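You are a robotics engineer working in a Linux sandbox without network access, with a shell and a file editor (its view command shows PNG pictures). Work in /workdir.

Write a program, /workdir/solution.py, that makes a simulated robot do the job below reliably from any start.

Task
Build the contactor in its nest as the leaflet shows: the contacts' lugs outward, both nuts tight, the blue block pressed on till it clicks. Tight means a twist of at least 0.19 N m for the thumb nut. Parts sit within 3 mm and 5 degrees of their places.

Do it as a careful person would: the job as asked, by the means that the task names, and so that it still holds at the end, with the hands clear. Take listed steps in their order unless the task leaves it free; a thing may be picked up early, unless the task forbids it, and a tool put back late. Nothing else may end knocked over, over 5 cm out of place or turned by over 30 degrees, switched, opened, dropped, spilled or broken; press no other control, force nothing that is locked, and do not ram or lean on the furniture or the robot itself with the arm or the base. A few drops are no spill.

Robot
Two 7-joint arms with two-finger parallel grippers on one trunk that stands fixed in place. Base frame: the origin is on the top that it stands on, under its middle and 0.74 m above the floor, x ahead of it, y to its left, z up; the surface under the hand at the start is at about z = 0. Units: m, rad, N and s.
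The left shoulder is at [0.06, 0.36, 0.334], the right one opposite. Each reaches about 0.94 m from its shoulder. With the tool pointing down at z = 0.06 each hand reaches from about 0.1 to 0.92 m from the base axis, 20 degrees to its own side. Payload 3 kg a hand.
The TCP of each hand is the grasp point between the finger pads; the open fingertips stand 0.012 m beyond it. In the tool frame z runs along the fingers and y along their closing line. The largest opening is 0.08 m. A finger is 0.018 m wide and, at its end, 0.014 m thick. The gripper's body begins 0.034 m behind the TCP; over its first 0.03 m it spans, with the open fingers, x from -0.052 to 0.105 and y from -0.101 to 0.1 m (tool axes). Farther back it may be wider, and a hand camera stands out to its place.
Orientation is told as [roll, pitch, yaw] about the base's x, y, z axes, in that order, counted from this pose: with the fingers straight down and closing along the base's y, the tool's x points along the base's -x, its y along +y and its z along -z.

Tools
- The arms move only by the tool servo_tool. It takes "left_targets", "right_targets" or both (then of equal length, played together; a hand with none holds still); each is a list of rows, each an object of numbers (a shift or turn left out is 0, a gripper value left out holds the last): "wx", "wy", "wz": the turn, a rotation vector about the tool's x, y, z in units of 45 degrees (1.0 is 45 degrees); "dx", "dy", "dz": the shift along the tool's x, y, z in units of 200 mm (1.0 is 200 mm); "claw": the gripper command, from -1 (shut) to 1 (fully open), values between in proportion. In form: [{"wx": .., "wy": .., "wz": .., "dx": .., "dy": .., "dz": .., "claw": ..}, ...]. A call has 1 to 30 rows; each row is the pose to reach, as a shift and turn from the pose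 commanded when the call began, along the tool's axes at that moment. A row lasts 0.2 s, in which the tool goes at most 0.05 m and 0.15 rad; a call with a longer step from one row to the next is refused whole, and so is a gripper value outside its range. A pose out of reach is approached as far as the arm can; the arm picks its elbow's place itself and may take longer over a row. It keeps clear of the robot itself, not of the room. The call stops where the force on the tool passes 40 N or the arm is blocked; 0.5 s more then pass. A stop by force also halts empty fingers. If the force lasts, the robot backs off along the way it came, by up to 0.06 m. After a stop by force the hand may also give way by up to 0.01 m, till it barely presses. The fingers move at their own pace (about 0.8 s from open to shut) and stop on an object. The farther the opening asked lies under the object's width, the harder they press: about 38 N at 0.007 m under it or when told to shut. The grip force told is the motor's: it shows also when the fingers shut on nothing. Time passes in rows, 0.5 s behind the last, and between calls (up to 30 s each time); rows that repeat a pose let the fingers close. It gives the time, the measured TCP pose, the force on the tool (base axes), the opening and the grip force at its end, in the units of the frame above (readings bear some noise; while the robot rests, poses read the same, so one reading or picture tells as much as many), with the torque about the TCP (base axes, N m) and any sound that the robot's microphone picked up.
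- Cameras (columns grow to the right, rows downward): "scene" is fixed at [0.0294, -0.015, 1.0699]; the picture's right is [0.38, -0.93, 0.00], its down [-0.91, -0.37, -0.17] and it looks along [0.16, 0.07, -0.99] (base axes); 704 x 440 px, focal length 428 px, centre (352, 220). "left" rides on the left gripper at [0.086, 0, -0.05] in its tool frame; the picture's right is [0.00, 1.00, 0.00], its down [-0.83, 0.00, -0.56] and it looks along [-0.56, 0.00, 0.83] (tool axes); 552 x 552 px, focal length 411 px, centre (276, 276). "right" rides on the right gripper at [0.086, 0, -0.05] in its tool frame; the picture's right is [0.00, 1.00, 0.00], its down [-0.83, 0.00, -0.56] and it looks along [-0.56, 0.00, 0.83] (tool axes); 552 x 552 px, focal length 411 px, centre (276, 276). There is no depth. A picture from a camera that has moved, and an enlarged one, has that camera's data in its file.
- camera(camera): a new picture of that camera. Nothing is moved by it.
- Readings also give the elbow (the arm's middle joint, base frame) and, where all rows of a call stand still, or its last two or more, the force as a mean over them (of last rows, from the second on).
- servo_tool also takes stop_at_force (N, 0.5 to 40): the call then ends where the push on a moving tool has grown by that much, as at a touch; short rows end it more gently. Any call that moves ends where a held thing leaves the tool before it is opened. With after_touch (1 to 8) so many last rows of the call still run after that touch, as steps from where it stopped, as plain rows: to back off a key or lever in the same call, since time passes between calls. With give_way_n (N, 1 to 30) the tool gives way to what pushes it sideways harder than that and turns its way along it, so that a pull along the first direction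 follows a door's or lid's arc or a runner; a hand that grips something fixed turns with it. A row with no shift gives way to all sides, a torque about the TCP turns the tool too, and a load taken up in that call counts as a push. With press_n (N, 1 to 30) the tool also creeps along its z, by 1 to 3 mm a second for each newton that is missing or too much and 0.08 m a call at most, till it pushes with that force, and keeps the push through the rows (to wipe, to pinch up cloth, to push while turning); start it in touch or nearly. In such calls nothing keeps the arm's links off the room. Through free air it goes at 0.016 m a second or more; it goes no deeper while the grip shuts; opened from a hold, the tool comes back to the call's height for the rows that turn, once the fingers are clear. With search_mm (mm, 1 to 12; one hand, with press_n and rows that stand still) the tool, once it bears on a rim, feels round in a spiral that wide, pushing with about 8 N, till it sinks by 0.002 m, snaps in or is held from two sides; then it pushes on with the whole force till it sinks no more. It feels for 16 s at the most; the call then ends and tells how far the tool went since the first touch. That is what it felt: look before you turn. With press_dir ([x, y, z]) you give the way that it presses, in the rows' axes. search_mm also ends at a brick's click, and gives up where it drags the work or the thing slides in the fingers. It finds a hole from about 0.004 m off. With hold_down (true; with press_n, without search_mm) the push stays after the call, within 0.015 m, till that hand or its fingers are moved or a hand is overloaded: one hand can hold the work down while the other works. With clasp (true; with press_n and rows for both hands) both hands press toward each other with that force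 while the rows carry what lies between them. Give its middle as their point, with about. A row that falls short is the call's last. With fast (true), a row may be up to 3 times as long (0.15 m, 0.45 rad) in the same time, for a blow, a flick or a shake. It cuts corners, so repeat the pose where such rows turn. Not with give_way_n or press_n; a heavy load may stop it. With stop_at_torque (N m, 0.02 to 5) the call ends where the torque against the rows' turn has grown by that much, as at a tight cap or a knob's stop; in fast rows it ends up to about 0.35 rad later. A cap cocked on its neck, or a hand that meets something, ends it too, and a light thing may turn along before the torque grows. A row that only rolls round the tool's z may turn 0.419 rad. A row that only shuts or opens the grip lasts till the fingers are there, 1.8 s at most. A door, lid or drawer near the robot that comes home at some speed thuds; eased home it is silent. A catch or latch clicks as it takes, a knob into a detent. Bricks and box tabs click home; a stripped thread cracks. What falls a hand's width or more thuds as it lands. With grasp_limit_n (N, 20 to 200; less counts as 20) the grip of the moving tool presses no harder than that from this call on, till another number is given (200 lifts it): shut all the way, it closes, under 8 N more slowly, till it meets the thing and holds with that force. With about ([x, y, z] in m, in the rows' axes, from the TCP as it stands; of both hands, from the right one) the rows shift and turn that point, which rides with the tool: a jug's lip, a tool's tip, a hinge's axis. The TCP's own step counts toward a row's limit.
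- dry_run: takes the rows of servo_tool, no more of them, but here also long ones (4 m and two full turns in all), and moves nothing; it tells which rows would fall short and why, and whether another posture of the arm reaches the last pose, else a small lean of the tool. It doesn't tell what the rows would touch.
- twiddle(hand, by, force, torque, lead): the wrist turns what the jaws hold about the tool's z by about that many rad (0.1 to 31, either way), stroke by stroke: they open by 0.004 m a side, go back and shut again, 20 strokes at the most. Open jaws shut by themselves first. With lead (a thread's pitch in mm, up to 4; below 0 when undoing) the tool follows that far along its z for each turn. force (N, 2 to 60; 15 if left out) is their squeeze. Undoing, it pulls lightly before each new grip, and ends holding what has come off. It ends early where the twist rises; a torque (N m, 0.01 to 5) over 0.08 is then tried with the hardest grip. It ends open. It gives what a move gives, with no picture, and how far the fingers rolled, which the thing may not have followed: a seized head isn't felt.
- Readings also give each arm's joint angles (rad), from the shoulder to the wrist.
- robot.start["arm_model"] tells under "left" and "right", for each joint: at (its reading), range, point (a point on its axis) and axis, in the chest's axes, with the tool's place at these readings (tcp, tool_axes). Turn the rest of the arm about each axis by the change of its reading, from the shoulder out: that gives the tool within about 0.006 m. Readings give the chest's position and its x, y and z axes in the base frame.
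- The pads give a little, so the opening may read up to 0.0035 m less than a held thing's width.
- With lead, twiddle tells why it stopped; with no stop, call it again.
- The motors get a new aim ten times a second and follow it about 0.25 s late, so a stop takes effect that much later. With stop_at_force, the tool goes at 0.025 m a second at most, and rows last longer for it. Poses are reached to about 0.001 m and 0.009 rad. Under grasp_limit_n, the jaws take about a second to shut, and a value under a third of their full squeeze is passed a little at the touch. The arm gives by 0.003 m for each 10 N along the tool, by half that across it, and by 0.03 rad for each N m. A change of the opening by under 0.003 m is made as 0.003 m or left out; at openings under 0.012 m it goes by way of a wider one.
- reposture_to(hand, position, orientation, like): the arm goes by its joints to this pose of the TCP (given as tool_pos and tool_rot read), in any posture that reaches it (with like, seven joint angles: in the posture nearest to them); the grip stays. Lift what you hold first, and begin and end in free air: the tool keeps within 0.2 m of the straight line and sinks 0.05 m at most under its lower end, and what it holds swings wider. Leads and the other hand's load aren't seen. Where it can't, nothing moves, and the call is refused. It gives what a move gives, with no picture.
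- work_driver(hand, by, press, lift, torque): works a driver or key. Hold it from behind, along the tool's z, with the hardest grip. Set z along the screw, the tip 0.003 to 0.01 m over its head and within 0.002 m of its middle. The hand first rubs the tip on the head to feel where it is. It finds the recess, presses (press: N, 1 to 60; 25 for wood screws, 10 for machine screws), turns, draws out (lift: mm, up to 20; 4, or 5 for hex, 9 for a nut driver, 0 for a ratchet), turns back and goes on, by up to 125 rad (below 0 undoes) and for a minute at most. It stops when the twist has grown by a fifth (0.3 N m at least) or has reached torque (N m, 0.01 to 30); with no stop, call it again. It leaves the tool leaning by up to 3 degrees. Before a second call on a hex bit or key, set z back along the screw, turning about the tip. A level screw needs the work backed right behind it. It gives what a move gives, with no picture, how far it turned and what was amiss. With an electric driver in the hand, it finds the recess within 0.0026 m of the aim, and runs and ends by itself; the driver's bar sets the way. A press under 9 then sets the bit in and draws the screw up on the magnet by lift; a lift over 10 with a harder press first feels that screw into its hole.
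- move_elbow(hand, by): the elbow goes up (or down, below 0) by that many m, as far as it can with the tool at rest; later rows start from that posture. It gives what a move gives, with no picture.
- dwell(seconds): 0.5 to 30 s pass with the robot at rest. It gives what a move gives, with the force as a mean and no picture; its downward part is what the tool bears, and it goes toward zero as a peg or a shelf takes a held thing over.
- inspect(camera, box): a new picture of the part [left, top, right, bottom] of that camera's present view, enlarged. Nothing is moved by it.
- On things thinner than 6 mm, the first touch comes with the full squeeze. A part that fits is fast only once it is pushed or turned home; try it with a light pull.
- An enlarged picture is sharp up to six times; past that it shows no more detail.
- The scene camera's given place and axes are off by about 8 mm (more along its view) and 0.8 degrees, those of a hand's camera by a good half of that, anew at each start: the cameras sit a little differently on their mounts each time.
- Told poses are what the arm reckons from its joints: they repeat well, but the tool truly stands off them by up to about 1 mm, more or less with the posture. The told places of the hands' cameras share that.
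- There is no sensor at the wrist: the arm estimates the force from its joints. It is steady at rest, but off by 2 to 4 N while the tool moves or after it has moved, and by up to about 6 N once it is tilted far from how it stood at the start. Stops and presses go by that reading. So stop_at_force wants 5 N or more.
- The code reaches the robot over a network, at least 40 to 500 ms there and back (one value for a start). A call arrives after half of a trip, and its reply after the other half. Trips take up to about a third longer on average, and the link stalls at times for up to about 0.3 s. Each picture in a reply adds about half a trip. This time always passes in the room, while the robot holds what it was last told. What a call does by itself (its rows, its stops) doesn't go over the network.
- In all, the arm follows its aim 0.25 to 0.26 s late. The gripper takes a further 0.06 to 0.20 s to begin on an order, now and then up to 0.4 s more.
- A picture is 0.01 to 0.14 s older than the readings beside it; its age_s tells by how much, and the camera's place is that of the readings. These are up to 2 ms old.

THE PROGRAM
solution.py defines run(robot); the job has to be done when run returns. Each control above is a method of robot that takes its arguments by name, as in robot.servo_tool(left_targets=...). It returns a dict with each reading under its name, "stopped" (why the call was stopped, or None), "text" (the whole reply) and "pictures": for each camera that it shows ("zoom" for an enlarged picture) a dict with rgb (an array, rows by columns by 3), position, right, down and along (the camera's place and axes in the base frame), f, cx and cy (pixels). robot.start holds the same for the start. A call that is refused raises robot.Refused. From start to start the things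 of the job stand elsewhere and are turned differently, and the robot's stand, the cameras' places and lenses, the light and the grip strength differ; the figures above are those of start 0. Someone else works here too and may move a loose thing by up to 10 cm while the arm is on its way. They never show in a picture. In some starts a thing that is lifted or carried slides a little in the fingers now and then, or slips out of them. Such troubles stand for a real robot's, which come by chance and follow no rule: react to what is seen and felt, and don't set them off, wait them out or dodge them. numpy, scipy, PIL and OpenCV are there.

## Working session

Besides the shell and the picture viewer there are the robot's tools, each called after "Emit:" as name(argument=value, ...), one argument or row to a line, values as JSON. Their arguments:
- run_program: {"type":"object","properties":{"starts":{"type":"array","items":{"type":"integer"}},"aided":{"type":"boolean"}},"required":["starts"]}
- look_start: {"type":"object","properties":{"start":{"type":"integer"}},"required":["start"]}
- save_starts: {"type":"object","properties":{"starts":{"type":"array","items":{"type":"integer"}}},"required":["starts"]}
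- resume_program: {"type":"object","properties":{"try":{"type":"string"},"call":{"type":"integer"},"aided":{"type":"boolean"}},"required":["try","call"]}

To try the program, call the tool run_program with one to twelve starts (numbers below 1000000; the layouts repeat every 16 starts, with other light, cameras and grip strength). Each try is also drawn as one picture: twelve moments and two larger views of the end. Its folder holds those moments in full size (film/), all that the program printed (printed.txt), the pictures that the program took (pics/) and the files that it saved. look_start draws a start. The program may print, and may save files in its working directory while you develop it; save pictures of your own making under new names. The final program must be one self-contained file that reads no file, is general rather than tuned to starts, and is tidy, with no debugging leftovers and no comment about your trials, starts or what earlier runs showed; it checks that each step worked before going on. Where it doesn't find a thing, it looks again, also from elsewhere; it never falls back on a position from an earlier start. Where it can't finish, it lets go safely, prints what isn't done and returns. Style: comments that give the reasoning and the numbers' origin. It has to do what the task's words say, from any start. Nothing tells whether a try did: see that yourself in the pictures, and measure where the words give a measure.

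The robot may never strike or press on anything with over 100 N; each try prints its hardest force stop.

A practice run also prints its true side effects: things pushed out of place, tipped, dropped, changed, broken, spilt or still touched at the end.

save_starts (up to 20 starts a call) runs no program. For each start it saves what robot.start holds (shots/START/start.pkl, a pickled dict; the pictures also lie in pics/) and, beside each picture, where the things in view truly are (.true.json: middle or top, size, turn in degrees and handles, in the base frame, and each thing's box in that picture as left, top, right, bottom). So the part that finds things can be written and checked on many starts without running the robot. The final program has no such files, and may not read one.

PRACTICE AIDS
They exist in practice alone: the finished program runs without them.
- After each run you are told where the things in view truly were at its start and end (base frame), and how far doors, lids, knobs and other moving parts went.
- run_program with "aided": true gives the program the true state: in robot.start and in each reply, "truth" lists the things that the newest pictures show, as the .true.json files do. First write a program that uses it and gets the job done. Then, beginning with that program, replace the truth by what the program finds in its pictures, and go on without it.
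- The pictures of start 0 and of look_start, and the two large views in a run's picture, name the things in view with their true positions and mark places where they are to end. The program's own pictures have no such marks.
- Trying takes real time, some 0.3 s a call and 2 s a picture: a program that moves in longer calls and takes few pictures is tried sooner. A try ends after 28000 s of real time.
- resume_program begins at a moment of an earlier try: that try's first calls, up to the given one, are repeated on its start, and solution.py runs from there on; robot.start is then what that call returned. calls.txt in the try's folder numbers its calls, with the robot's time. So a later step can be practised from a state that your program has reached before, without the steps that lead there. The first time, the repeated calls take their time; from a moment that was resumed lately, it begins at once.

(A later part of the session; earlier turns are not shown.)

```bash
cd /workdir && cat src/25_shapes.py src/30_vision.py src/40_finding.py
```

```text
SHAPES = {"frame": Shape(frame_model(), 2.5), "nest": Shape(nest_model(), 3),
          "stand": Shape(frame_model() + nest_model(), 3), "leaflet": Shape(leaflet_model(), 5),
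          "coil": Shape(coil_model()), "spring": Shape(spring_model()), "carrier": Shape(carrier_model()),
          "rail": Shape(rail_model()), "contact": Shape(contact_model(), 1), "bridge": Shape(bridge_model(), 1),
          "chute": Shape(chute_model()), "nut": Shape(nut_model(), 1), "block": Shape(block_model())}

# The turn after which a thing looks the same again, in degrees; round things have none.
PERIODS = {"stand": 180, "leaflet": 180, "coil": 90, "spring": 0, "carrier": 180, "rail": 180,
           "contact": 360, "bridge": 180, "chute": 180, "nut": 0, "block": 180}

# Typical colours, as log(red / green) and log(blue / green).
TINTS = {"stand": (0.02, -0.03), "coil": (0.1, -0.2), "spring": (-0.05, -0.03), "carrier": (1.0, -0.05),
         "rail": (0.02, -0.03), "contact": (0.5, -0.35), "bridge": (0.55, -0.35), "chute": (0.05, -0.12),
         "nut": (0.25, -0.85), "block": (-0.3, 0.35)}


# ---------------------------------------------------------- fitting models

class Thing:
    def __init__(self, kind, T, shape=None):
        self.kind, self.T, self.shape = kind, T, shape or SHAPES[kind]


class View:
    """A picture, the camera's pose as told, and (T) its pose as best known."""

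    def __init__(self, picture, mount=np.eye(4)):
        axes = np.array([picture["right"], picture["down"], picture["along"]]).T
        self.told = pose(picture["position"], Rotation.from_matrix(axes).as_matrix())
        self.T = self.told @ mount
        self.rgb, self.f = picture["rgb"], picture["f"]
        self.centre = np.array([picture["cx"], picture["cy"]]) - 0.5
        self.size = np.array(self.rgb.shape[1::-1])
        self.fingers = []
        # The root lifts the edges of the black frame; the blur calms the grain.
        self.image = cv2.GaussianBlur(np.sqrt(self.rgb.astype(np.float32) / 255), (0, 0), 0.9)

    @cached_property
    def tint(self):
        rgb = cv2.GaussianBlur(self.rgb.astype(np.float32), (0, 0), 1) + 6
        return np.log(rgb[..., ::2] / rgb[..., 1:2])

    @cached_property
    def solid(self):
        """1 where the picture does not show the mat.  Shade and glare pale its green, but keep the hue."""
        green = (self.tint[..., 0] < -0.12) & (abs(self.tint[..., 1] + 0.05) < 0.2)
        mat = np.median(self.tint[green], 0) if green.any() else np.array([-0.25, -0.05])
        depth, hue = self.tint @ mat / (mat @ mat), self.tint @ (mat[1], -mat[0]) / norm(mat)
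        odd = np.float32(np.hypot((depth - 1) / 0.55, hue / 0.14))
        # A strong colour bleeds onto the mat beside it: there the outline is taken at half its strength.
        bled = (odd < 0.45 * cv2.dilate(odd, disc(3))) & (cv2.erode(odd, disc(3)) < 1)
        mask = np.uint8((odd > 1) & ~bled)
        # Bores, and the spring's inside, count as part of the thing round them.
        mask = cv2.morphologyEx(mask, cv2.MORPH_CLOSE, np.ones((3, 3), np.uint8))
        for outline in cv2.findContours(mask, cv2.RETR_LIST, cv2.CHAIN_APPROX_SIMPLE)[0]:
            if cv2.contourArea(outline) < (0.035 * self.scale(self.ground(outline.mean((0, 1))))) ** 2:
                cv2.drawContours(mask, [outline], 0, 1, cv2.FILLED)
        return mask

    def project(self, points):
        local = carry(inv(self.T), points)
        return local[..., :2] / np.maximum(local[..., 2:], 1e-3) * self.f + self.centre

    def inside(self, pixels, border=0):
        return ((pixels >= border) & (pixels <= self.size - 1 - border)).all(-1)

    def ground(self, pixels, height=0.0):
        """Where the rays through these pixels meet a level plane."""
        local = (np.asarray(pixels, float) - self.centre) / self.f
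        rays = np.concatenate([local, np.ones_like(local[..., :1])], -1) @ self.T[:3, :3].T
        return self.T[:3, 3] + rays * (height - self.T[2, 3]) / np.minimum(rays[..., 2:], -1e-3)

    def scale(self, point):
        """Pixels per metre at that point."""
        return self.f / norm(point - self.T[:3, 3])

    def visible(self, thing, others):
        """The numbers of the thing's edge points that nothing hides."""
        eye = self.T[:3, 3]
        points = carry(thing.T, thing.shape.outline(carry(inv(thing.T), eye)))
        keep = np.flatnonzero(self.inside(self.project(points), 4))
        for other in dict.fromkeys([thing, *self.fingers, *others]):
            back = inv(other.T)
            keep = keep[~other.shape.hides(carry(back, points[keep]), carry(back, eye))]
        return keep

    def traces(self, shape, T, keep):
        """Edge points in the model's frame, their pixels, and the edges' normals in the picture."""
        points = shape.outline(carry(inv(T), self.T[:3, 3]))[keep]
        pixels = self.project(carry(T, points))
        along = unit(self.project(carry(T, points + 1e-4 * shape.tangents[keep])) - pixels)
        return points, pixels, np.c_[-along[:, 1], along[:, 0]]

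    def seek(self, pixels, normals, reach):
        """Looks along each normal for a colour step: gives its offset and its clearness (0 to 1)."""
        steps = np.arange(-int(reach) - 2, int(reach) + 3)
        lines = pixels[:, None] + steps[:, None] * normals[:, None]
        along = np.c_[normals[:, 1], -normals[:, 0]][:, None]
        colours = sum(cv2.remap(self.image, (lines + k * along).astype(np.float32), None, cv2.INTER_LINEAR,
                                borderMode=cv2.BORDER_REPLICATE) for k in (-3, -1, 1, 3)) / 4
        slope = norm(colours[:, 2:] - colours[:, :-2], axis=2)
        before, peak, after, steps = slope[:, :-2], slope[:, 1:-1], slope[:, 2:], steps[2:-2]
        # Near steps are preferred to strong ones, as a part shows many parallel edges.
        merit = ((peak >= before) & (peak > after)) * peak / (peak + 0.06) * np.exp(-(steps / (0.85 * reach)) ** 2)
        best = np.arange(len(pixels)), merit.argmax(1)
        before, peak, after = before[best], peak[best], after[best]
        fraction = np.clip(0.5 * (before - after) / np.minimum(before - 2 * peak + after, -1e-9), -0.5, 0.5)
        return steps[best[1]] + fraction, (merit[best] > 0) * np.clip((peak - 0.012) / 0.03, 0, 1)


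def fit(views, things, others=(), reaches=(2, 1.2, 0.7, 0.5), view_spread=None, mount_spread=None):
    """Moves things, and cameras too, till the models' edges lie on the pictures' edges.

    things maps each thing to how far it may be from where it is thought to be (None: it is known).
    With view_spread each camera pose is corrected, with mount_spread all of them alike as well.
    reaches are the widths of the search, in mm, round by round.  others only hide edges.
    Gives the mount's correction.
    """
    movers = list(things) + list(views)
    spreads = list(things.values()) + [view_spread] * len(views) + [mount_spread]
    prior = np.concatenate([np.full(6, 1e-8) if s is None else np.maximum(s, 1e-8) for s in spreads]) ** -2
    first = [mover.T for mover in movers]
    state = np.zeros(len(prior))
    for number, reach in enumerate(reaches):
        if number % 3 == 0:
            shown = {(view, thing): view.visible(thing, [*things, *others]) for view in views for thing in things}
        rows, misses, weights, softness = [], [], [], []
        for (view, thing), keep in shown.items():
            if len(keep) == 0:
                continue
            points, pixels, normals = view.traces(thing.shape, thing.T, keep)
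            scale = view.scale(carry(thing.T, points.mean(0)))
            offsets, clearness = view.seek(pixels, normals, max(2.0, reach * MM * scale))
            # An edge in the picture spans a plane with the camera; the point has to lie in it.
            planes = unit(np.c_[normals, -(((pixels - view.centre) * normals).sum(1) + offsets) / view.f])
            relative = inv(view.T) @ thing.T
            seen, own = carry(relative, points), planes @ relative[:3, :3]
            row = np.zeros((len(keep), len(movers) + 1, 6))
            row[:, movers.index(thing)] = np.c_[own, np.cross(points, own)]
            row[:, movers.index(view)] = row[:, -1] = -np.c_[planes, np.cross(seen, planes)]
            rows.append(row.reshape(len(keep), -1))
            misses.append((planes * seen).sum(1))
            # Bevels blur an edge by about 0.3 mm, and no edge is better than a pixel.
            weights.append(clearness / max(0.3 * MM, 1 / scale) ** 2)
            softness.append(np.full(len(keep), max(0.35 * reach * MM, 0.7 / scale)))
        if not rows:
            break
        rows, misses, weights, softness = (np.concatenate(v) for v in (rows, misses, weights, softness))
        step = np.zeros(len(state))
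        for _ in range(5):
            robust = weights / (1 + ((misses + rows @ step) / softness) ** 2)
            step = -np.linalg.solve(rows.T @ (robust[:, None] * rows) + np.diag(prior),
                                    rows.T @ (robust * misses) + prior * state)
        state += step
        for i, mover in enumerate(movers):
            mount = twist(state[-6:]) if mover in views else np.eye(4)
            mover.T = first[i] @ mount @ twist(state[6 * i:6 * i + 6])
    return twist(state[-6:])


def support(view, thing, others=()):
    """The share of a thing's visible edges that the picture bears out."""
    keep = view.visible(thing, others)
    if len(keep) < 12:
        return 0.0
    points, pixels, normals = view.traces(thing.shape, thing.T, keep)
    near = max(1.0, 0.35 * MM * view.scale(carry(thing.T, points.mean(0))))
    offsets, clearness = view.seek(pixels, normals, 2 * near)
    return float(np.mean(clearness * (abs(offsets) < near)))


def scan(view, thing, poses, others=(), blur=0.7):
    """Rates many poses of a thing at once, by how well edges in the picture run along the model's."""
    keep = view.visible(thing, others)
    if len(keep) == 0:
        return np.zeros(len(poses))
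    keep = keep[::max(1, len(keep) // 400)]
    dx, dy = (cv2.Sobel(view.image, cv2.CV_32F, *order, scale=0.25) for order in ((1, 0), (0, 1)))
    # Directions are kept as doubled angles, so that it does not matter which side is the brighter.
    field = np.dstack([(dx * dx - dy * dy).sum(2), (2 * dx * dy).sum(2)])
    field /= (dx * dx + dy * dy).sum(2, keepdims=True) + 0.04 ** 2
    field = cv2.GaussianBlur(field, (0, 0), max(0.7, blur * MM * view.scale(thing.T[:3, 3])))
    poses = inv(view.T) @ np.array(poses)
    points = thing.shape.outline(carry(inv(thing.T), view.T[:3, 3]))[keep]
    ends = [(points + k * thing.shape.tangents[keep]) @ poses[:, :3, :3].transpose(0, 2, 1) + poses[:, None, :3, 3]
            for k in (0, 1e-4)]
    pixels, ahead = (e[..., :2] / e[..., 2:] * view.f + view.centre for e in ends)
    along = unit(ahead - pixels)
    found = cv2.remap(field, pixels.astype(np.float32), None, cv2.INTER_LINEAR)
    return (found[..., 0] * (along[..., 1] ** 2 - along[..., 0] ** 2)
            - found[..., 1] * 2 * along[..., 0] * along[..., 1]).mean(1)


# ---------------------------------------------------------- finding things

def rating_of(pair):
    return pair[0]


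def fill(canvas, outlines, value=1):
    for pixels in outlines:
        corners = np.round(np.clip(pixels, -2e4, 2e4) * 16).astype(np.int32)
        cv2.fillConvexPoly(canvas, cv2.convexHull(corners), value, shift=4)
    return canvas


def disc(radius):
    return cv2.getStructuringElement(cv2.MORPH_ELLIPSE, (2 * radius + 1, 2 * radius + 1))


def silhouette(view, things):
    hulls = (carry(thing.T, hull) for thing in things for hull in thing.shape.hulls)
    return fill(np.zeros(view.solid.shape, np.uint8), [view.project(hull) for hull in hulls])


def stencil(outlines, rim):
    """A silhouette and the band round it, and where their picture begins."""
    everything = np.vstack(outlines)
    corner = np.floor(everything.min(0)).astype(int) - rim - 1
    size = np.ceil(everything.max(0)).astype(int) + rim + 2 - corner
    inner = fill(np.zeros(size[::-1], np.uint8), [pixels - corner for pixels in outlines])
    cv2.drawContours(inner, cv2.findContours(inner, cv2.RETR_EXTERNAL, cv2.CHAIN_APPROX_SIMPLE)[0], -1, 1, cv2.FILLED)
    return inner, cv2.dilate(inner, disc(rim)) - inner, corner


def best_match(signs, inner, band):
    match = cv2.matchTemplate(signs, np.float32(inner / inner.sum() - band / band.sum()) / 2, cv2.TM_CCORR)
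    _, score, _, place = cv2.minMaxLoc(match)
    return score, np.array(place)


def window(image, corner, size):
    """A cut-out that may reach over the picture's border, where it is zero."""
    return cv2.warpAffine(image, np.c_[np.eye(2), -corner], tuple(int(n) for n in size), flags=cv2.INTER_NEAREST)


def evidence(view, known):
    """+1 where something unknown stands, -1 on bare mat, 0 where known things are in the way."""
    signs = 2 * view.solid.astype(np.float32) - 1
    signs[(cv2.dilate(silhouette(view, [*known, *view.fingers]), disc(3)) > 0) & (signs > 0)] = 0
    return signs


def likeness(view, thing, signs):
    """How well a thing fills its silhouette, how bare the mat is round it, and how true its colour is."""
    outlines = [view.project(carry(thing.T, hull)) for hull in thing.shape.hulls]
    if not view.inside(np.vstack(outlines)).any():
        return 0.0, 0.0, 0.0
    inner, band, corner = stencil(outlines, max(2, int(4 * MM * view.scale(thing.T[:3, 3]))))
    cut, tint = (window(image, corner, inner.shape[::-1]) for image in (signs, view.tint))
    mine = (inner > 0) & (cut > 0)
    if not mine.any():
        return cut[inner > 0].mean(), 0.0, 0.0
    # Glare washes a colour out, so the strong colours get the wider tolerance.
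    wanted = np.array(TINTS[thing.kind])
    miss = norm(np.median(tint[mine], 0) - wanted) / (0.3 + 0.8 * norm(wanted))
    return cut[inner > 0].mean(), -cut[band > 0].mean(), np.exp(-miss ** 4)


def guesses(view, signs, blob, kind, rest):
    """The poses of a thing, lying on the mat like rest, whose silhouettes match a blob best."""
    shape = SHAPES[kind]
    middle = carry(rest, shape.middle)
    pixel, area = blob.mean(0), len(blob)
    spot = view.ground(pixel, middle[2])
    shrink = min(1.0, 45 / area ** 0.5)
    small = cv2.resize(signs, None, fx=shrink, fy=shrink, interpolation=cv2.INTER_AREA)
    play = int(np.ptp(blob, axis=0).max() * shrink * 0.4) + 2
    period = PERIODS[kind] if rest[2, 2] > 0.9 else 360
    yaws, found = np.arange(0, max(period, 1), 7.5) * DEG, []
    for yaw in yaws:
        T = flat(*spot, yaw) @ pose(-middle) @ rest
        outlines = [(view.project(carry(T, hull)) + 0.5) * shrink - 0.5 for hull in shape.hulls]
        if not 0.12 < cv2.contourArea(cv2.convexHull(np.vstack(outlines).astype(np.float32))) / area / shrink ** 2 < 3:
            found.append((-1, T))
            continue
        inner, band, corner = stencil(outlines, 3)
        cut = window(small, corner - play, np.array(inner.shape[::-1]) + 2 * play)
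        score, place = best_match(cut, inner, band)
        found.append((score, pose(view.ground(pixel + (place - play) / shrink, middle[2]) - spot) @ T))
    scores = np.array([score for score, _ in found])
    peaks = (scores >= np.roll(scores, 1)) & (scores >= np.roll(scores, -1)) & (scores > max(0.55, scores.max() - 0.1))
    return [found[i][1] for i in np.argsort(-scores) if peaks[i]][:4]


def settle(view, thing, others):
    """Fits a thing that lies on the mat: it may shift and turn about the vertical, but hardly rise or tilt."""
    upright = abs(thing.T[2, :3])
    turning = 6 * bool(PERIODS[thing.kind] or upright[2] < 0.9)
    coarse = max(1.0, 0.7 / (MM * view.scale(thing.T[:3, 3])))
    fit([view], {thing: spread(*(4 - 3.9 * upright), *(turning * upright))}, others,
        [coarse * reach for reach in (2.5, 2, 1.4, 1, 0.7, 0.5)])


def find(view, kinds, known):
    """The things of these kinds that a picture shows beside the known ones, each with its rating."""
    signs, found = evidence(view, known), []
    count, labels = cv2.connectedComponents(cv2.morphologyEx(np.uint8(signs > 0), cv2.MORPH_OPEN, disc(2)))
    for label in range(1, count):
        for _ in range(3):      # things that overlap in the picture make one blob
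            blob = np.argwhere((labels == label) & (signs > 0))[:, ::-1]
            if len(blob) < 100:
                break
            area = len(blob) / (MM * view.scale(view.ground(blob.mean(0)))) ** 2
            rated = []
            for kind in kinds if 150 < area < 70000 else ():
                for T in guesses(view, signs, blob, kind, np.eye(4)):
                    thing = Thing(kind, T)
                    if likeness(view, thing, signs)[2] > 0.3:
                        settle(view, thing, known)
                        filled, bare, colour = likeness(view, thing, signs)
                        rated.append(((filled + bare) / 2 * colour * support(view, thing, known) ** 0.5, thing))
            rating, thing = max(rated, key=rating_of, default=(0, None))
            if rating < 0.3:
                break
            found.append((rating, thing))
            signs = evidence(view, [*known, *(thing for _, thing in found)])
    return found


def find_leaflet(views):
    """The leaflet faces the robot, and its foot is a patch of the mat that no view shows bare."""
    cell, first = 3 * MM, np.array([0.3, -0.8])
    x, y = np.meshgrid(first[0] + cell * np.arange(220), first[1] + cell * np.arange(534))
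    seen = np.array([cv2.remap(evidence(view, []), np.float32(view.project(np.dstack([x, y, 0 * x]))), None,
                               cv2.INTER_NEAREST) for view in views])
    signs = np.where(seen.min(0) < 0, -1, seen.max(0))
    found = []
    for yaw in np.arange(60, 121, 2) * DEG:
        inner, band, corner = stencil([carry(flat(yaw=yaw), SHAPES["leaflet"].hulls[0])[:, :2] / cell], 5)
        score, place = best_match(signs, inner, band)
        found.append((score, flat(*(first + (place - corner) * cell), 0, yaw)))
    score, T = max(found, key=rating_of)
    return Thing("leaflet", T) if score > 0.25 else None
```

```bash
cd /workdir && cat src/50_arm.py src/60_room.py src/70_plan.py
```

```text
# -------------------------------------------------------------------- arms
# The hand's frame is the tool's, turned over so that z points up the hand.  An
# upright hand is then flat(x, y, z, yaw), and yaw tells where its camera is.

CAMERA = pose((0.086, 0, 0.05), turn(y=34.28 * DEG) @ np.array([[0, -1, 0], [-1, 0, 0], [0, 0, -1]]))
ROW_UNITS = np.array([0.2, -0.2, -0.2, 45 * DEG, -45 * DEG, -45 * DEG])
WIDE = 80
# The force reading is off by up to 4 N in motion, so a lighter touch would be a false alarm.
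TOUCH = 6
# The arms' feet and the camera's post, as x, y and the radius within which dry runs let no part of a hand come.
PILLARS = np.array([(0.06, 0.36, 0.097), (0.06, -0.36, 0.097), (0, 0, 0.024)])
BULK = skin(palm_model()[:7] + finger_model(30), 30)


@lru_cache(None)
def finger_shape(opening):
    """What the fingers hide in a picture; a little bulkier than they are."""
    return Shape(finger_model(opening, 1.5), 50)


def between(start, goal, stride=0.047, swing=0.14):
    """Poses on the straight way to goal, no farther apart than a row may go."""
    step = untwist(inv(start) @ goal)
    count = max(1, int(np.ceil(max(norm(step[:3]) / stride, norm(step[3:]) / swing))))
    return [start @ twist(step * (i + 1) / count) for i in range(count)]


def off_pillars(poses, points):
    """For each pose, how far these points of the hand keep from the pillars."""
    places = points @ poses[:, :2, :3].transpose(0, 2, 1) + poses[:, None, :2, 3]
    return (norm(places[:, :, None] - PILLARS[:, :2], axis=3) - PILLARS[:, 2]).min((1, 2))


class Arm:
    def __init__(self, robot, hand):
        self.robot, self.hand, self.side = robot, hand, 1 if hand == "left" else -1
        self.reply = robot.start
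        self.shoulder = np.add(robot.start["chest position"], robot.start["arm_model"][hand]["point"][1])
        self.aim = self.told()          # the pose last commanded, from which rows count
        self.mount = np.eye(4)          # how the camera truly sits, against how it is told to
        self.slack = np.eye(4)          # what the last look at the frame said the told pose is off by
        # High over its own side: out of the other arm's way, and of its camera's.
        self.home = flat(0.4, 0.38 * self.side, 0.68, np.pi)
        self.parked = False

    def read(self, name):
        return self.reply[f"{self.hand}_{name}"]

    def told(self):
        axes = Rotation.from_euler("xyz", self.read("tool_rot")).as_matrix() @ turn(z=np.pi)
        return pose(self.read("tool_pos"), axes)

    @property
    def opening(self):
        return self.read("opening") / MM

    def steps(self, poses):
        """Shifts and turns from the present aim; a turn counts on past half a circle, as the robot takes it."""
        steps = [np.zeros(6)]
        for T in poses:
            step = untwist(inv(self.aim) @ T)
            other = np.r_[step[:3], step[3:] - 2 * np.pi * unit(step[3:])]
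            steps.append(min(step, other, key=lambda choice: norm(choice - steps[-1])))
        return np.array(steps)

    def rows(self, poses, opening=None):
        claw = {} if opening is None else {"claw": float(np.clip(2 * opening / WIDE - 1, -1, 1))}
        return {f"{self.hand}_targets": [dict(zip(("dx", "dy", "dz", "wx", "wy", "wz"), step.tolist()), **claw)
                                         for step in self.steps(poses)[1:] / ROW_UNITS]}

    def servo(self, poses, opening=None, **options):
        """Plays rows; gives why they were stopped, or None."""
        self.reply = self.robot.servo_tool(**self.rows(poses, opening), **options)
        self.parked = False
        miss = untwist(inv(poses[-1]) @ self.told())
        short = norm(miss[:3]) > 6 * MM or norm(miss[3:]) > 3 * DEG
        stopped = self.reply["stopped"] or ("it fell short" if short and "press_n" not in options else None)
        self.aim = self.told() if stopped or "press_n" in options else poses[-1]
        return stopped

    def move(self, waypoints, opening=None, stride=0.047):
        poses = [T for a, b in zip([self.aim, *waypoints], waypoints) for T in between(a, b, stride)]
        poses.append(poses[-1])         # a row to settle in, as a picture often follows
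        while poses:
            fitting = norm(np.diff(self.steps(poses[:30])[:, 3:], axis=0), axis=1) < 0.149
            count = int(np.cumprod(fitting).sum())
            stopped, poses = self.servo(poses[:count], opening), poses[count:]
            if stopped:
                raise Trouble(f"the {self.hand} arm stopped on its way: {stopped}")

    def rise(self, height, stride=0.047):
        self.move([raised(self.aim, height)], stride=stride)

    def feel(self, goal, stride=1.6 * MM, force=TOUCH):
        """Goes slowly to goal; gives why it stopped before, or None."""
        poses = between(self.aim, goal, stride, 0.04)
        for first in range(0, len(poses), 30):
            stopped = self.servo(poses[first:first + 30], stop_at_force=force)
            if stopped:
                return stopped
        return None

    def corrected(self, now, wanted):
        """The aim that takes the hand from where it is seen to where it is wanted.

        The motors' aims lie on a grid of 1 mm and half a degree, so only whole steps tell truly.
        """
        shift = np.round((wanted[:3, 3] - now[:3, 3]) / MM) * MM
        swing = np.round(untwist(wanted @ inv(now))[3:] / (0.5 * DEG)) * 0.5 * DEG
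        return pose(self.aim[:3, 3] + shift, turn(*swing) @ self.aim[:3, :3])

    def grip(self, opening):
        self.servo([self.aim], opening)

    def can(self, poses):
        """Asks the robot whether the arm can follow these poses without meeting its limits or itself."""
        try:
            return f"{self.hand} hand would fall short" not in self.robot.dry_run(**self.rows(poses))
        except self.robot.Refused:
            return False

    def unwind(self):
        """At home the arm takes its plain posture again, so that its elbow cannot drift from job to job."""
        self.reply = self.robot.reposture_to(hand=self.hand, position=self.home[:3, 3].tolist(), orientation=[0, 0, 0],
                                             like=[-0.03, -0.45, 0, 1.6, 0, 1.99, -0.05])
        self.aim, self.parked = self.told(), True

    def view(self, picture):
        view = View(picture, self.mount)
        view.arm = self
        view.fingers = [Thing("fingers", self.seen(view), finger_shape(round(self.opening)))]
        return view

    def seen(self, view):
        """The hand's pose in a view; the camera's pose is told more steadily than the tool's."""
        return view.T @ inv(CAMERA @ self.mount)

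    def look(self):
        return self.view(self.robot.camera(camera=self.hand)["pictures"][self.hand])

    def look_closely(self):
        """The whole view at twice the size, put together from its enlarged quarters."""
        tiles = [[self.robot.inspect(camera=self.hand, box=[x, y, x + 276, y + 276])["pictures"]["zoom"]
                  for x in (0, 276)] for y in (0, 276)]
        return self.view({**tiles[0][0], "rgb": np.vstack([np.hstack([tile["rgb"] for tile in row]) for row in tiles])})

    def wrists(self, poses):
        """Where the wrist joint is for these poses, and the last joint's angle from the middle of its range."""
        ahead, up, place = poses[:, :3, 0], poses[:, :3, 2], poses[:, :3, 3]
        inward = unit(np.cross(up, np.cross(self.shoulder - place, up)))
        roll = self.side * np.arctan2((np.cross(inward, ahead) * up).sum(1), (inward * ahead).sum(1))
        return place + 0.207 * up + 0.088 * inward, wrap(roll + 0.785)

    def strain(self, poses):
        """How near each pose is to the arm's limits, or to the robot itself: 0 is easy, 1 is the limit.

        By the arm's model the wrist is 0.19 to 0.72 m from the shoulder, and rolls 2.86 rad either way.
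        """
        poses = np.array(poses)
        wrists, roll = self.wrists(poses)
        stretch = abs(norm(wrists - self.shoulder, axis=1) - 0.456) / 0.25
        return np.max([stretch, abs(roll) / 2.75, 1 - off_pillars(poses, BULK) / 0.2], axis=0)


# ------------------------------------------------------ room for the hands

PALM = np.vstack([skin(palm_model()[:6], 8), skin(palm_model()[6:], 20)])
BALL = 0.06 * unit(np.array([p for p in itertools.product((-1, 0, 1), repeat=3) if any(p)], float))


@lru_cache(None)
def finger_skin(opening):
    return skin(finger_model(opening), 3)


class Relief:
    """The height of all that stands on the mat, on a grid of 1 mm.

    What clears it at some pose also clears it all the way straight up from there.
    """
    FIRST, SIZE = np.array([-0.25, -0.9]), np.array([1150, 1800])
    # Side margins in mm for the fingers and for the rest of the hand: ample, fair, and the least.
    MARGINS = ((3, 12), (2, 7), (1, 4))

    def __init__(self, things):
        layers = []
        for thing in things:
            for hull in thing.shape.hulls:
                low, high = carry(thing.T, hull).reshape(2, -1, 3)
                steps = 30 if thing.kind == "leaflet" else 1
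                for i in range(steps):
                    layers.append(np.vstack([low + (high - low) * k / steps for k in (i, i + 1)]))
        heights = np.zeros(self.SIZE[::-1], np.float32)
        for layer in sorted(layers, key=lambda layer: layer[:, 2].max()):
            fill(heights, [(layer[:, :2] - self.FIRST) / MM], float(layer[:, 2].max()))
        self.grown = {0: heights}

    def under(self, points, margin=0):
        if margin not in self.grown:
            kernel = disc(margin) if margin < 10 else np.ones((2 * margin - 3,) * 2, np.uint8)
            self.grown[margin] = cv2.dilate(self.grown[0], kernel)
        cells = np.clip(np.round((points[..., :2] - self.FIRST) / MM).astype(int), 0, self.SIZE - 1)
        return self.grown[margin][cells[..., 1], cells[..., 0]]

    def gap(self, points, margin):
        return (points[..., 2] - self.under(points, margin)).min()

    def wrist_points(self, arm, T):
        wrist = arm.wrists(T[None])[0][0]
        return np.vstack([wrist + BALL, wrist + 0.1 * unit(arm.shoulder + (0, 0, 0.35) - wrist) + BALL])

    def tightness(self, arm, T, opening):
        """0 where the hand has ample room, 2 where it has the least that will do, None where it has not."""
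        fingers, palm = carry(T, finger_skin(round(opening))), carry(T, PALM)
        if self.gap(self.wrist_points(arm, T), 12) < 0:
            return None
        level = None
        for i, (near, far) in reversed(list(enumerate(self.MARGINS))):
            if self.gap(fingers, near) < 0.5 * MM or self.gap(palm, far) < 0.7 * far * MM:
                break
            level = i
        return level

    def route(self, arm, start, goal, load=None):
        """Waypoints from start to goal: up, across as low as is safe, and down.  None where there is no way.

        load is points of a held part, in the hand's frame.
        """
        hand = np.vstack([finger_skin(WIDE)[::5], finger_skin(0)[::5], PALM[::3]] + ([] if load is None else [load]))
        first, last = (Rotation.from_matrix(T[:3, :3]).as_euler("ZYX") for T in (start, goal))
        spin = wrap(last[0] - first[0])
        middle = (start[:2, 3] + goal[:2, 3]) / 2
        outward, ahead = unit(middle - arm.shoulder[:2]), unit((0.35, 0) - middle)
        for bow, sweep in itertools.product((0 * ahead, 0.06 * outward, 0.1 * ahead, 0.15 * outward, 0.2 * ahead,
                                             0.3 * outward), (spin, spin - np.copysign(2 * np.pi, spin))):
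            count = int(max((norm(goal[:2, 3] - start[:2, 3]) + 3 * norm(bow)) / 0.04, abs(sweep) / 0.125,
                            norm(last[1:] - first[1:]) / 0.06)) + 2
            shares = np.linspace(0, 1, count)[:, None]
            angles = first + shares * np.r_[sweep, last[1:] - first[1:]]
            places = start[:2, 3] + shares * (goal[:2, 3] - start[:2, 3]) + np.sin(np.pi * shares) * bow
            across = [pose((*place, 0), axes) for place, axes in zip(places, Rotation.from_euler("ZYX", angles).as_matrix())]
            # The arm cuts corners by some 15 mm at full speed.
            safe = 20 * MM - self.gap(np.array([carry(T, hand) for T in across]), 22)
            heights = np.maximum(safe, start[2, 3] + shares[:, 0] * (goal[2, 3] - start[2, 3]))
            across = [raised(T, z) for T, z in zip(across, heights)]
            way = [across[0], *across, across[-1], goal]
            # Where an end of the way is strained, or near a pillar, the rest of it may be as much so.
            strains, rooms = arm.strain([start, *way]), off_pillars(np.array([start, *way]), hand)
            if (safe < 0.5 and strains.max() <= max(0.93, *(strains[[0, -1]] + 0.025))
                    and rooms.min() >= min(0.005, *(rooms[[0, -1]] - 0.005))):
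                return way
        return None


def thinned(way):
    """Enough of a route's waypoints for a dry run."""
    return way[1:-2:max(1, (len(way) + 2) // 6)] + way[-2:]


# --------------------------------------------------------- seats and grips

# Each step of the leaflet: the part; what it is set on; how high over its seat it first
# meets a pin or wall (mm); and its seats in the frame (x, y, z in mm, and degrees).
Step = namedtuple("Step", "kind base entry seats")
STEPS = [
    Step("coil", "frame", 34, [(0, 0, 12, 0)]),
    Step("spring", "frame", 6, [(0, 0, 39.9, 0)]),
    Step("carrier", "frame", 5, [(0, 0, 54, 0)]),
    Step("rail", "frame", 8, [(0, y, 66, 0) for y in (-30, 30)]),
    Step("contact", "rail", 12, [(x, y, 75.9, yaw) for y, yaw in ((-30, 0), (30, 180)) for x in (-30, 0, 30)]),
    Step("bridge", "carrier", 11.5, [(x, 0, 82.4, 0) for x in (-30, 0, 30)]),
    Step("chute", "frame", 44, [(0, 0, 75.9, 0)]),
    Step("nut", "frame", 12, [(x, 0, 107.8, 0) for x in (-58, 58)]),
    Step("block", "chute", 7, [(0, 0, 107.8, 0)]),
]
STEP_OF = {step.kind: step for step in STEPS}

# Where a part is pinched: x and y on the part, the closing line's direction (degrees), the width
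# there, and the heights of the fingertips and of the top of the pinched faces.  The first list
# leaves room for the fingers at the seat, the best first; the second is only good for fetching.
PINCHES = {
    "coil": ([(0, 0, 90, 42, 21, 28), (6, 0, 90, 42, 22, 28)], []),
    "spring": ([(0, 0, 90, 31.6, 4, 14)], []),
    "carrier": ([(0, 0, 90, 17.8, 16, 28)], [(0, 0, 0, 73.8, 16, 28), (30, 0, 90, 17.8, 16, 28), (30, 0, 0, 5, 30, 38)]),
    # Across its width a finger would land on the carrier, so a rail goes by its outer studs.
    "rail": ([(0, 0, 0, 65, 15, 21)], [(x, 0, 90, 25.9, 3, 10) for x in (0, 30, 55)] + [(30, 0, 0, 5, 15, 21)]),
    # The lug is the only grip that leaves room for the neighbours; the tips stay over the stud.
    "contact": ([(0, -16.5, 90, 2.9, 12, 19)], [(0, -14, 0, 20.8, 2.5, 19)]),
    "bridge": ([(0, 0, 90, 45.8, 5, 11), (0, 0, 0, 15.8, 5.5, 11), (0, 13, 0, 15.8, 5.5, 11)], []),
    "chute": ([(0, 0, 90, 49.9, 22, 32)], [(55, 0, 90, 49.9, 15, 32), (0, 0, 0, 22, 33, 39)]),
    "nut": ([(0, 0, 90, 24.4, 5, 14)], []),
    "block": ([(0, 0, 90, 31.8, 10, 24), (0, 0, 0, 39.8, 10, 24)], []),
}
# Leans of the hand about its closing line; below 0 the camera goes up.  Steep ones reach in by an arm's foot.
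LEANS = (0, -15, 15, -30, 27, -40, -48, -55, -60)
# How far a part may be let slide down its stud or post where the fingers cannot follow, in mm.
DROPS = {"coil": (0, 2), "contact": (1, 2.5), "bridge": (1, 2.5, 4.5, 6.5)}

Grip = namedtuple("Grip", "T width opening cost")           # T: the hand's pose in the part's frame
Plan = namedtuple("Plan", "arm part grip target drop")      # target: the part's pose at the end


def symmetries(kind):
    return [flat(yaw=angle * DEG) for angle in range(0, 360, PERIODS[kind] or 20)]


@lru_cache(None)
def grips(kind, fetching):
    """All grips on an upright part; for fetching the hand may also lean, about its closing line."""
    seating, others = PINCHES[kind]
    found = {}
    for rank, (x, y, line, width, tips, top) in enumerate(seating + others * fetching):
        for lean in LEANS if fetching else (0,):
            # The pad's middle, 8 mm past the TCP, stays over the pinch, and the palm 4 mm over the mat.
            axes = turn(y=lean * DEG)
            corner = 12 * axes[2, 2] + 9 * abs(axes[0, 2])
            height = max(tips + corner, 4 - (PALM @ axes[2]).min() / MM)
            hand = pose(np.array([8 * axes[0, 2], 0, height]) * MM, axes)
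            for twin, side in itertools.product(symmetries(kind), BOTH) if height - corner <= top - 5 else ():
                T = twin @ flat(x * MM, y * MM, 0, (line + 90 * side) * DEG) @ hand
                # Under 12 mm the jaws would go by way of a wider opening anyway.
                grip = Grip(T, width, min(WIDE, max(15, width + 10)), 0.6 * rank + abs(lean) / 20)
                found[(np.round(T, 4) + 0.0).tobytes()] = grip
    return list(found.values())


def strain_cost(strain):
    """Near the limit it rises steeply, as a dry run is then likely to fail."""
    return 1.5 * strain ** 4 + 80 * max(0.0, strain - 0.93)


def picks(relief, arm, T, choice):
    """The grips that an arm has reach and room for on a part at T, each with its cost."""
    hands = np.array([T @ grip.T for grip in choice])
    strains = np.maximum(arm.strain(hands), arm.strain(raised(hands, 0.045)))
    for grip, hand, strain in zip(choice, hands, strains):
        tightness = relief.tightness(arm, hand, grip.opening) if strain <= 1 else None
        if tightness is not None:
            yield grip.cost + tightness + strain_cost(strain), grip


def seatings(relief, arm, kind, grip, seat):
    """The ways to set a part that is held by this grip on a seat, each with its cost, pose and drop."""
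    for twin in symmetries(kind):
        hand = seat @ twin @ grip.T
        strain = arm.strain([hand, raised(hand, 0.08)]).max()
        for drop in DROPS.get(kind, (0,)) if strain <= 1 else ():
            tightness = relief.tightness(arm, raised(hand, drop * MM), release(grip))
            if tightness is not None:
                yield tightness + 0.5 * drop + strain_cost(strain), seat @ twin, drop * MM
                break


def release(grip):
    return min(grip.opening, max(13, grip.width + 6))


def direct_plans(relief, arm, part, seats):
    """Plans that take a part straight to one of these seats, each with its cost."""
    for cost, grip in picks(relief, arm, part.T, grips(part.kind, False)):
        for seat in seats:
            for more, target, drop in seatings(relief, arm, part.kind, grip, seat):
                spin = abs(wrap(yaw_of(target) - yaw_of(part.T)))
                yield cost + more + 0.2 * spin, Plan(arm, part, grip, target, drop)


def cheapest(rated, count=None):
    return [plan for _, plan in sorted(rated, key=rating_of)[:count]]


def free_spots(relief, kind, near):
    """Poses on bare mat between the arms' feet, where the mat is sure to be: roomy and near ones first."""
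    x, y = np.meshgrid(np.arange(0.12, 0.5, 0.02), np.arange(-0.32, 0.33, 0.02))
    spots = np.c_[x.ravel(), y.ravel()]
    cells = np.round((spots - relief.FIRST) / MM).astype(int)
    room = cv2.distanceTransform(np.uint8(relief.grown[0] == 0), cv2.DIST_L2, 3)[cells[:, 1], cells[:, 0]] * MM
    shape = SHAPES[kind]
    order = np.argsort(0.1 * norm(spots - near[:2], axis=1) - np.minimum(room, 0.05 + shape.high[0]))
    for i in order[room[order] > shape.high[:2].min() + 0.012]:
        poses = [flat(*spots[i], 0, angle * DEG) for angle in range(0, 360, 30)]
        yield [T for T in poses if relief.under(carry(T, shape.points[::4]), 12).max() == 0]
```

```bash
cd /workdir && cat src/80_bench.py
```

```text
# --------------------------------------------------- knowing what is where

DOWN = -34.28 * DEG         # the lean at which a hand's camera looks straight down
# Where the camera goes to survey the mat: x, y and height.  The first four cover it;
# the rest see past the arms' feet, the post and the frame, and out to the arms' reach.
STATIONS = [(0.28, 0.45, 0.55), (0.28, 0.15, 0.55), (0.28, -0.15, 0.55), (0.28, -0.45, 0.55),
            (0.16, -0.1, 0.42), (0.45, -0.15, 0.5), (0.45, -0.6, 0.5), (0.16, -0.65, 0.5),
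            (0.16, 0.1, 0.42), (0.45, 0.15, 0.5), (0.45, 0.6, 0.5), (0.16, 0.65, 0.5)]


def viewpoint(point, yaw, distance, lean=0.0):
    """The hand's pose from which its camera looks at a point."""
    axes = turn(z=yaw) @ turn(y=lean)
    return pose(point - axes @ (CAMERA[:3, 3] + distance * CAMERA[:3, 2]), axes)


class Bench:
    """What stands where, and the ways of the arms among it."""

    def __init__(self, robot):
        self.robot = robot
        self.arms = [Arm(robot, hand) for hand in ("left", "right")]
        self.frame = self.nest = self.leaflet = None
        self.loose, self.placed = [], []

    @property
    def assembly(self):
        return [self.frame, self.nest, *self.placed] if self.frame else []

    @property
    def fixed(self):
        return self.assembly + [self.leaflet] * bool(self.leaflet)

    def relief(self):
        return Relief(self.fixed + self.loose)

    def wanted(self):
        """How many of each kind have still to be built in."""
        return Counter({step.kind: len(step.seats) for step in STEPS}) - Counter(part.kind for part in self.placed)

    def missing(self):
        return self.wanted() - Counter(part.kind for part in self.loose)

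    def travel(self, arm, goal, opening=None, load=None, relief=None):
        """Takes the hand to goal by a clear way, if there is one that the arm can follow."""
        self.clear_for(arm)
        way = (relief or self.relief()).route(arm, arm.aim, goal, load)
        if way is None or not arm.can(thinned(way)):
            return False
        arm.move(way, opening)
        return True

    def park(self, arm):
        if not arm.parked:
            way = self.relief().route(arm, arm.aim, arm.home)
            if way is not None and arm.can(thinned(way)):
                arm.move(way)
            else:       # going by its joints, the hand may sink 0.05 m; the leaflet is 0.27 m high
                arm.rise(max(0.0, 0.4 - arm.aim[2, 3]))
            arm.unwind()

    def clear_for(self, arm):
        for other in self.arms:
            if other is not arm:
                self.park(other)

    def survey(self, stations):
        for x, y, height in stations:
            arm = self.arms[y < 0]
            if self.travel(arm, viewpoint((x, y, 0), np.pi, height, DOWN), WIDE):
                yield arm.look_closely()

    def take_stock(self):
        """Finds the frame and the leaflet, gauges the cameras on the frame, and then finds the parts."""
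        for arm in self.arms:
            arm.rise(max(0.0, 0.4 - arm.aim[2, 3]))
            arm.unwind()
        views, stands = [], []
        for view in self.survey(STATIONS):
            views.append(view)
            stands += find(view, ["stand"], [])
            self.leaflet = find_leaflet(views) if len(views) >= 4 else None
            if self.leaflet and max(stands, key=rating_of, default=(0,))[0] > 0.45:
                break
        else:
            raise Trouble("the frame or the leaflet is not to be seen")
        T = max(stands, key=rating_of)[1].T
        self.frame, self.nest = Thing("frame", T), Thing("nest", T)
        for arm in reversed(self.arms):
            self.gauge(arm)
        for view in views:
            view.T = view.told @ view.arm.mount
        self.leaflet = find_leaflet(views) or self.leaflet
        fit(views, {self.leaflet: spread(4, 4, 0, 0, 0, 1.5)}, reaches=(8, 6, 4, 3))
        self.merge(found for view in views for found in find(view, self.wanted(), self.fixed))
        self.search(self.wanted(), STATIONS[4:])

    def gauge(self, arm):
        """Measures how the camera truly sits on the hand, from views of the frame from all round."""
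        middle = carry(self.frame.T, (0, 0, 0.04))
        outward = np.r_[unit(middle[:2] - arm.shoulder[:2]), 0]
        relief, views = self.relief(), []
        for roll, distance in ((80, 0.33), (10, 0.26), (-70, 0.33), (-150, 0.26)):
            yaw = np.arctan2(-outward[1], -outward[0]) + arm.side * roll * DEG
            for shift, more in itertools.product((0, 0.05, 0.1), (0, 0.06)):
                T = viewpoint(middle + shift * outward, yaw, distance + more)
                if arm.strain([T])[0] < 1 and relief.tightness(arm, T, WIDE) == 0 and self.travel(arm, T, WIDE, None, relief):
                    views.append(arm.look())
                    break
        stand = Thing("stand", self.frame.T)
        # The mounts are told to be off by some 5 mm and half a degree; each pose, by less than 1 mm.
        arm.mount = arm.mount @ fit(views, {stand: spread(6, 6, 0, 0, 0, 2)}, (), (9, 7, 5, 4, 3, 2, 1.5, 1, 0.7, 0.5),
                                    spread(0.4, 0.4, 0.4, 0.04, 0.04, 0.04), spread(5, 5, 5, 0.5, 0.5, 0.5))
        if len(views) < 2 or np.median([support(view, stand) for view in views]) < 0.3:
            raise Trouble(f"the {arm.hand} camera could not be gauged on the frame")
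        self.frame.T = self.nest.T = stand.T
        fit(views, {self.frame: spread(0.7, 0.7, 0, 0, 0, 0.7), self.nest: spread(0.7, 0.7, 0, 0, 0, 0.7)})

    def merge(self, finds):
        """Adds the best rated finds to the loose parts; a second find in the same place is the same part."""
        for rating, part in sorted(finds, key=rating_of, reverse=True):
            middle = carry(part.T, part.shape.middle)
            near = any(other.shape.near(carry(inv(other.T), middle), 6 * MM) for other in self.loose)
            if not near and (rating > 0.6 or rating > 0.45 and part.kind in self.missing()):
                self.loose.append(part)

    def note(self, view, held=()):
        """Brings the loose parts up to date with a picture: forgets those that are gone, adds those that have come."""
        around = [*self.fixed, *held]
        signs = evidence(view, around)
        for part in list(self.loose):
            pixels = view.project(carry(part.T, np.vstack(part.shape.hulls)))
            if view.inside(pixels).all():
                trial = Thing(part.kind, part.T)
                settle(view, trial, around + [other for other in self.loose if other is not part])
                filled, _, colour = likeness(view, trial, signs)
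                if filled > 0.75 and colour > 0.5 and support(view, trial, around) > 0.4:
                    part.T = trial.T
                elif silhouette(view, [part])[signs == 0].sum() < 0.15 * silhouette(view, [part]).sum():
                    self.loose.remove(part)
        self.merge(find(view, self.wanted(), around + self.loose))

    def search(self, kinds, stations=STATIONS):
        """Looks over the mat till no part of these kinds is missing; says whether that came about."""
        looks = self.survey(stations)
        while set(kinds) & set(self.missing()):
            view = next(looks, None)
            if view is None:
                return False
            self.note(view)
        return True

    def register(self, view, held=()):
        """Corrects a view by the frame, so that it tells places on the frame truly."""
        told, hands = view.T, [*view.fingers, *held]
        view.T = view.arm.slack @ told
        inside = [inv(told) @ thing.T for thing in hands]
        settled = {part: spread(0.3, 0.3, 0.2, 0.2, 0.2, 0.3) for part in self.placed}
        fit([view], {self.frame: None, self.nest: spread(0.3, 0.3, 0, 0, 0, 0.2), **settled}, held,
            (2.5, 1.8, 1.2, 0.9, 0.7, 0.5), spread(1.5, 1.5, 1.5, 0.12, 0.12, 0.12))
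        for thing, T in zip(hands, inside):
            thing.T = view.T @ T
        view.arm.slack = view.T @ inv(told)
```

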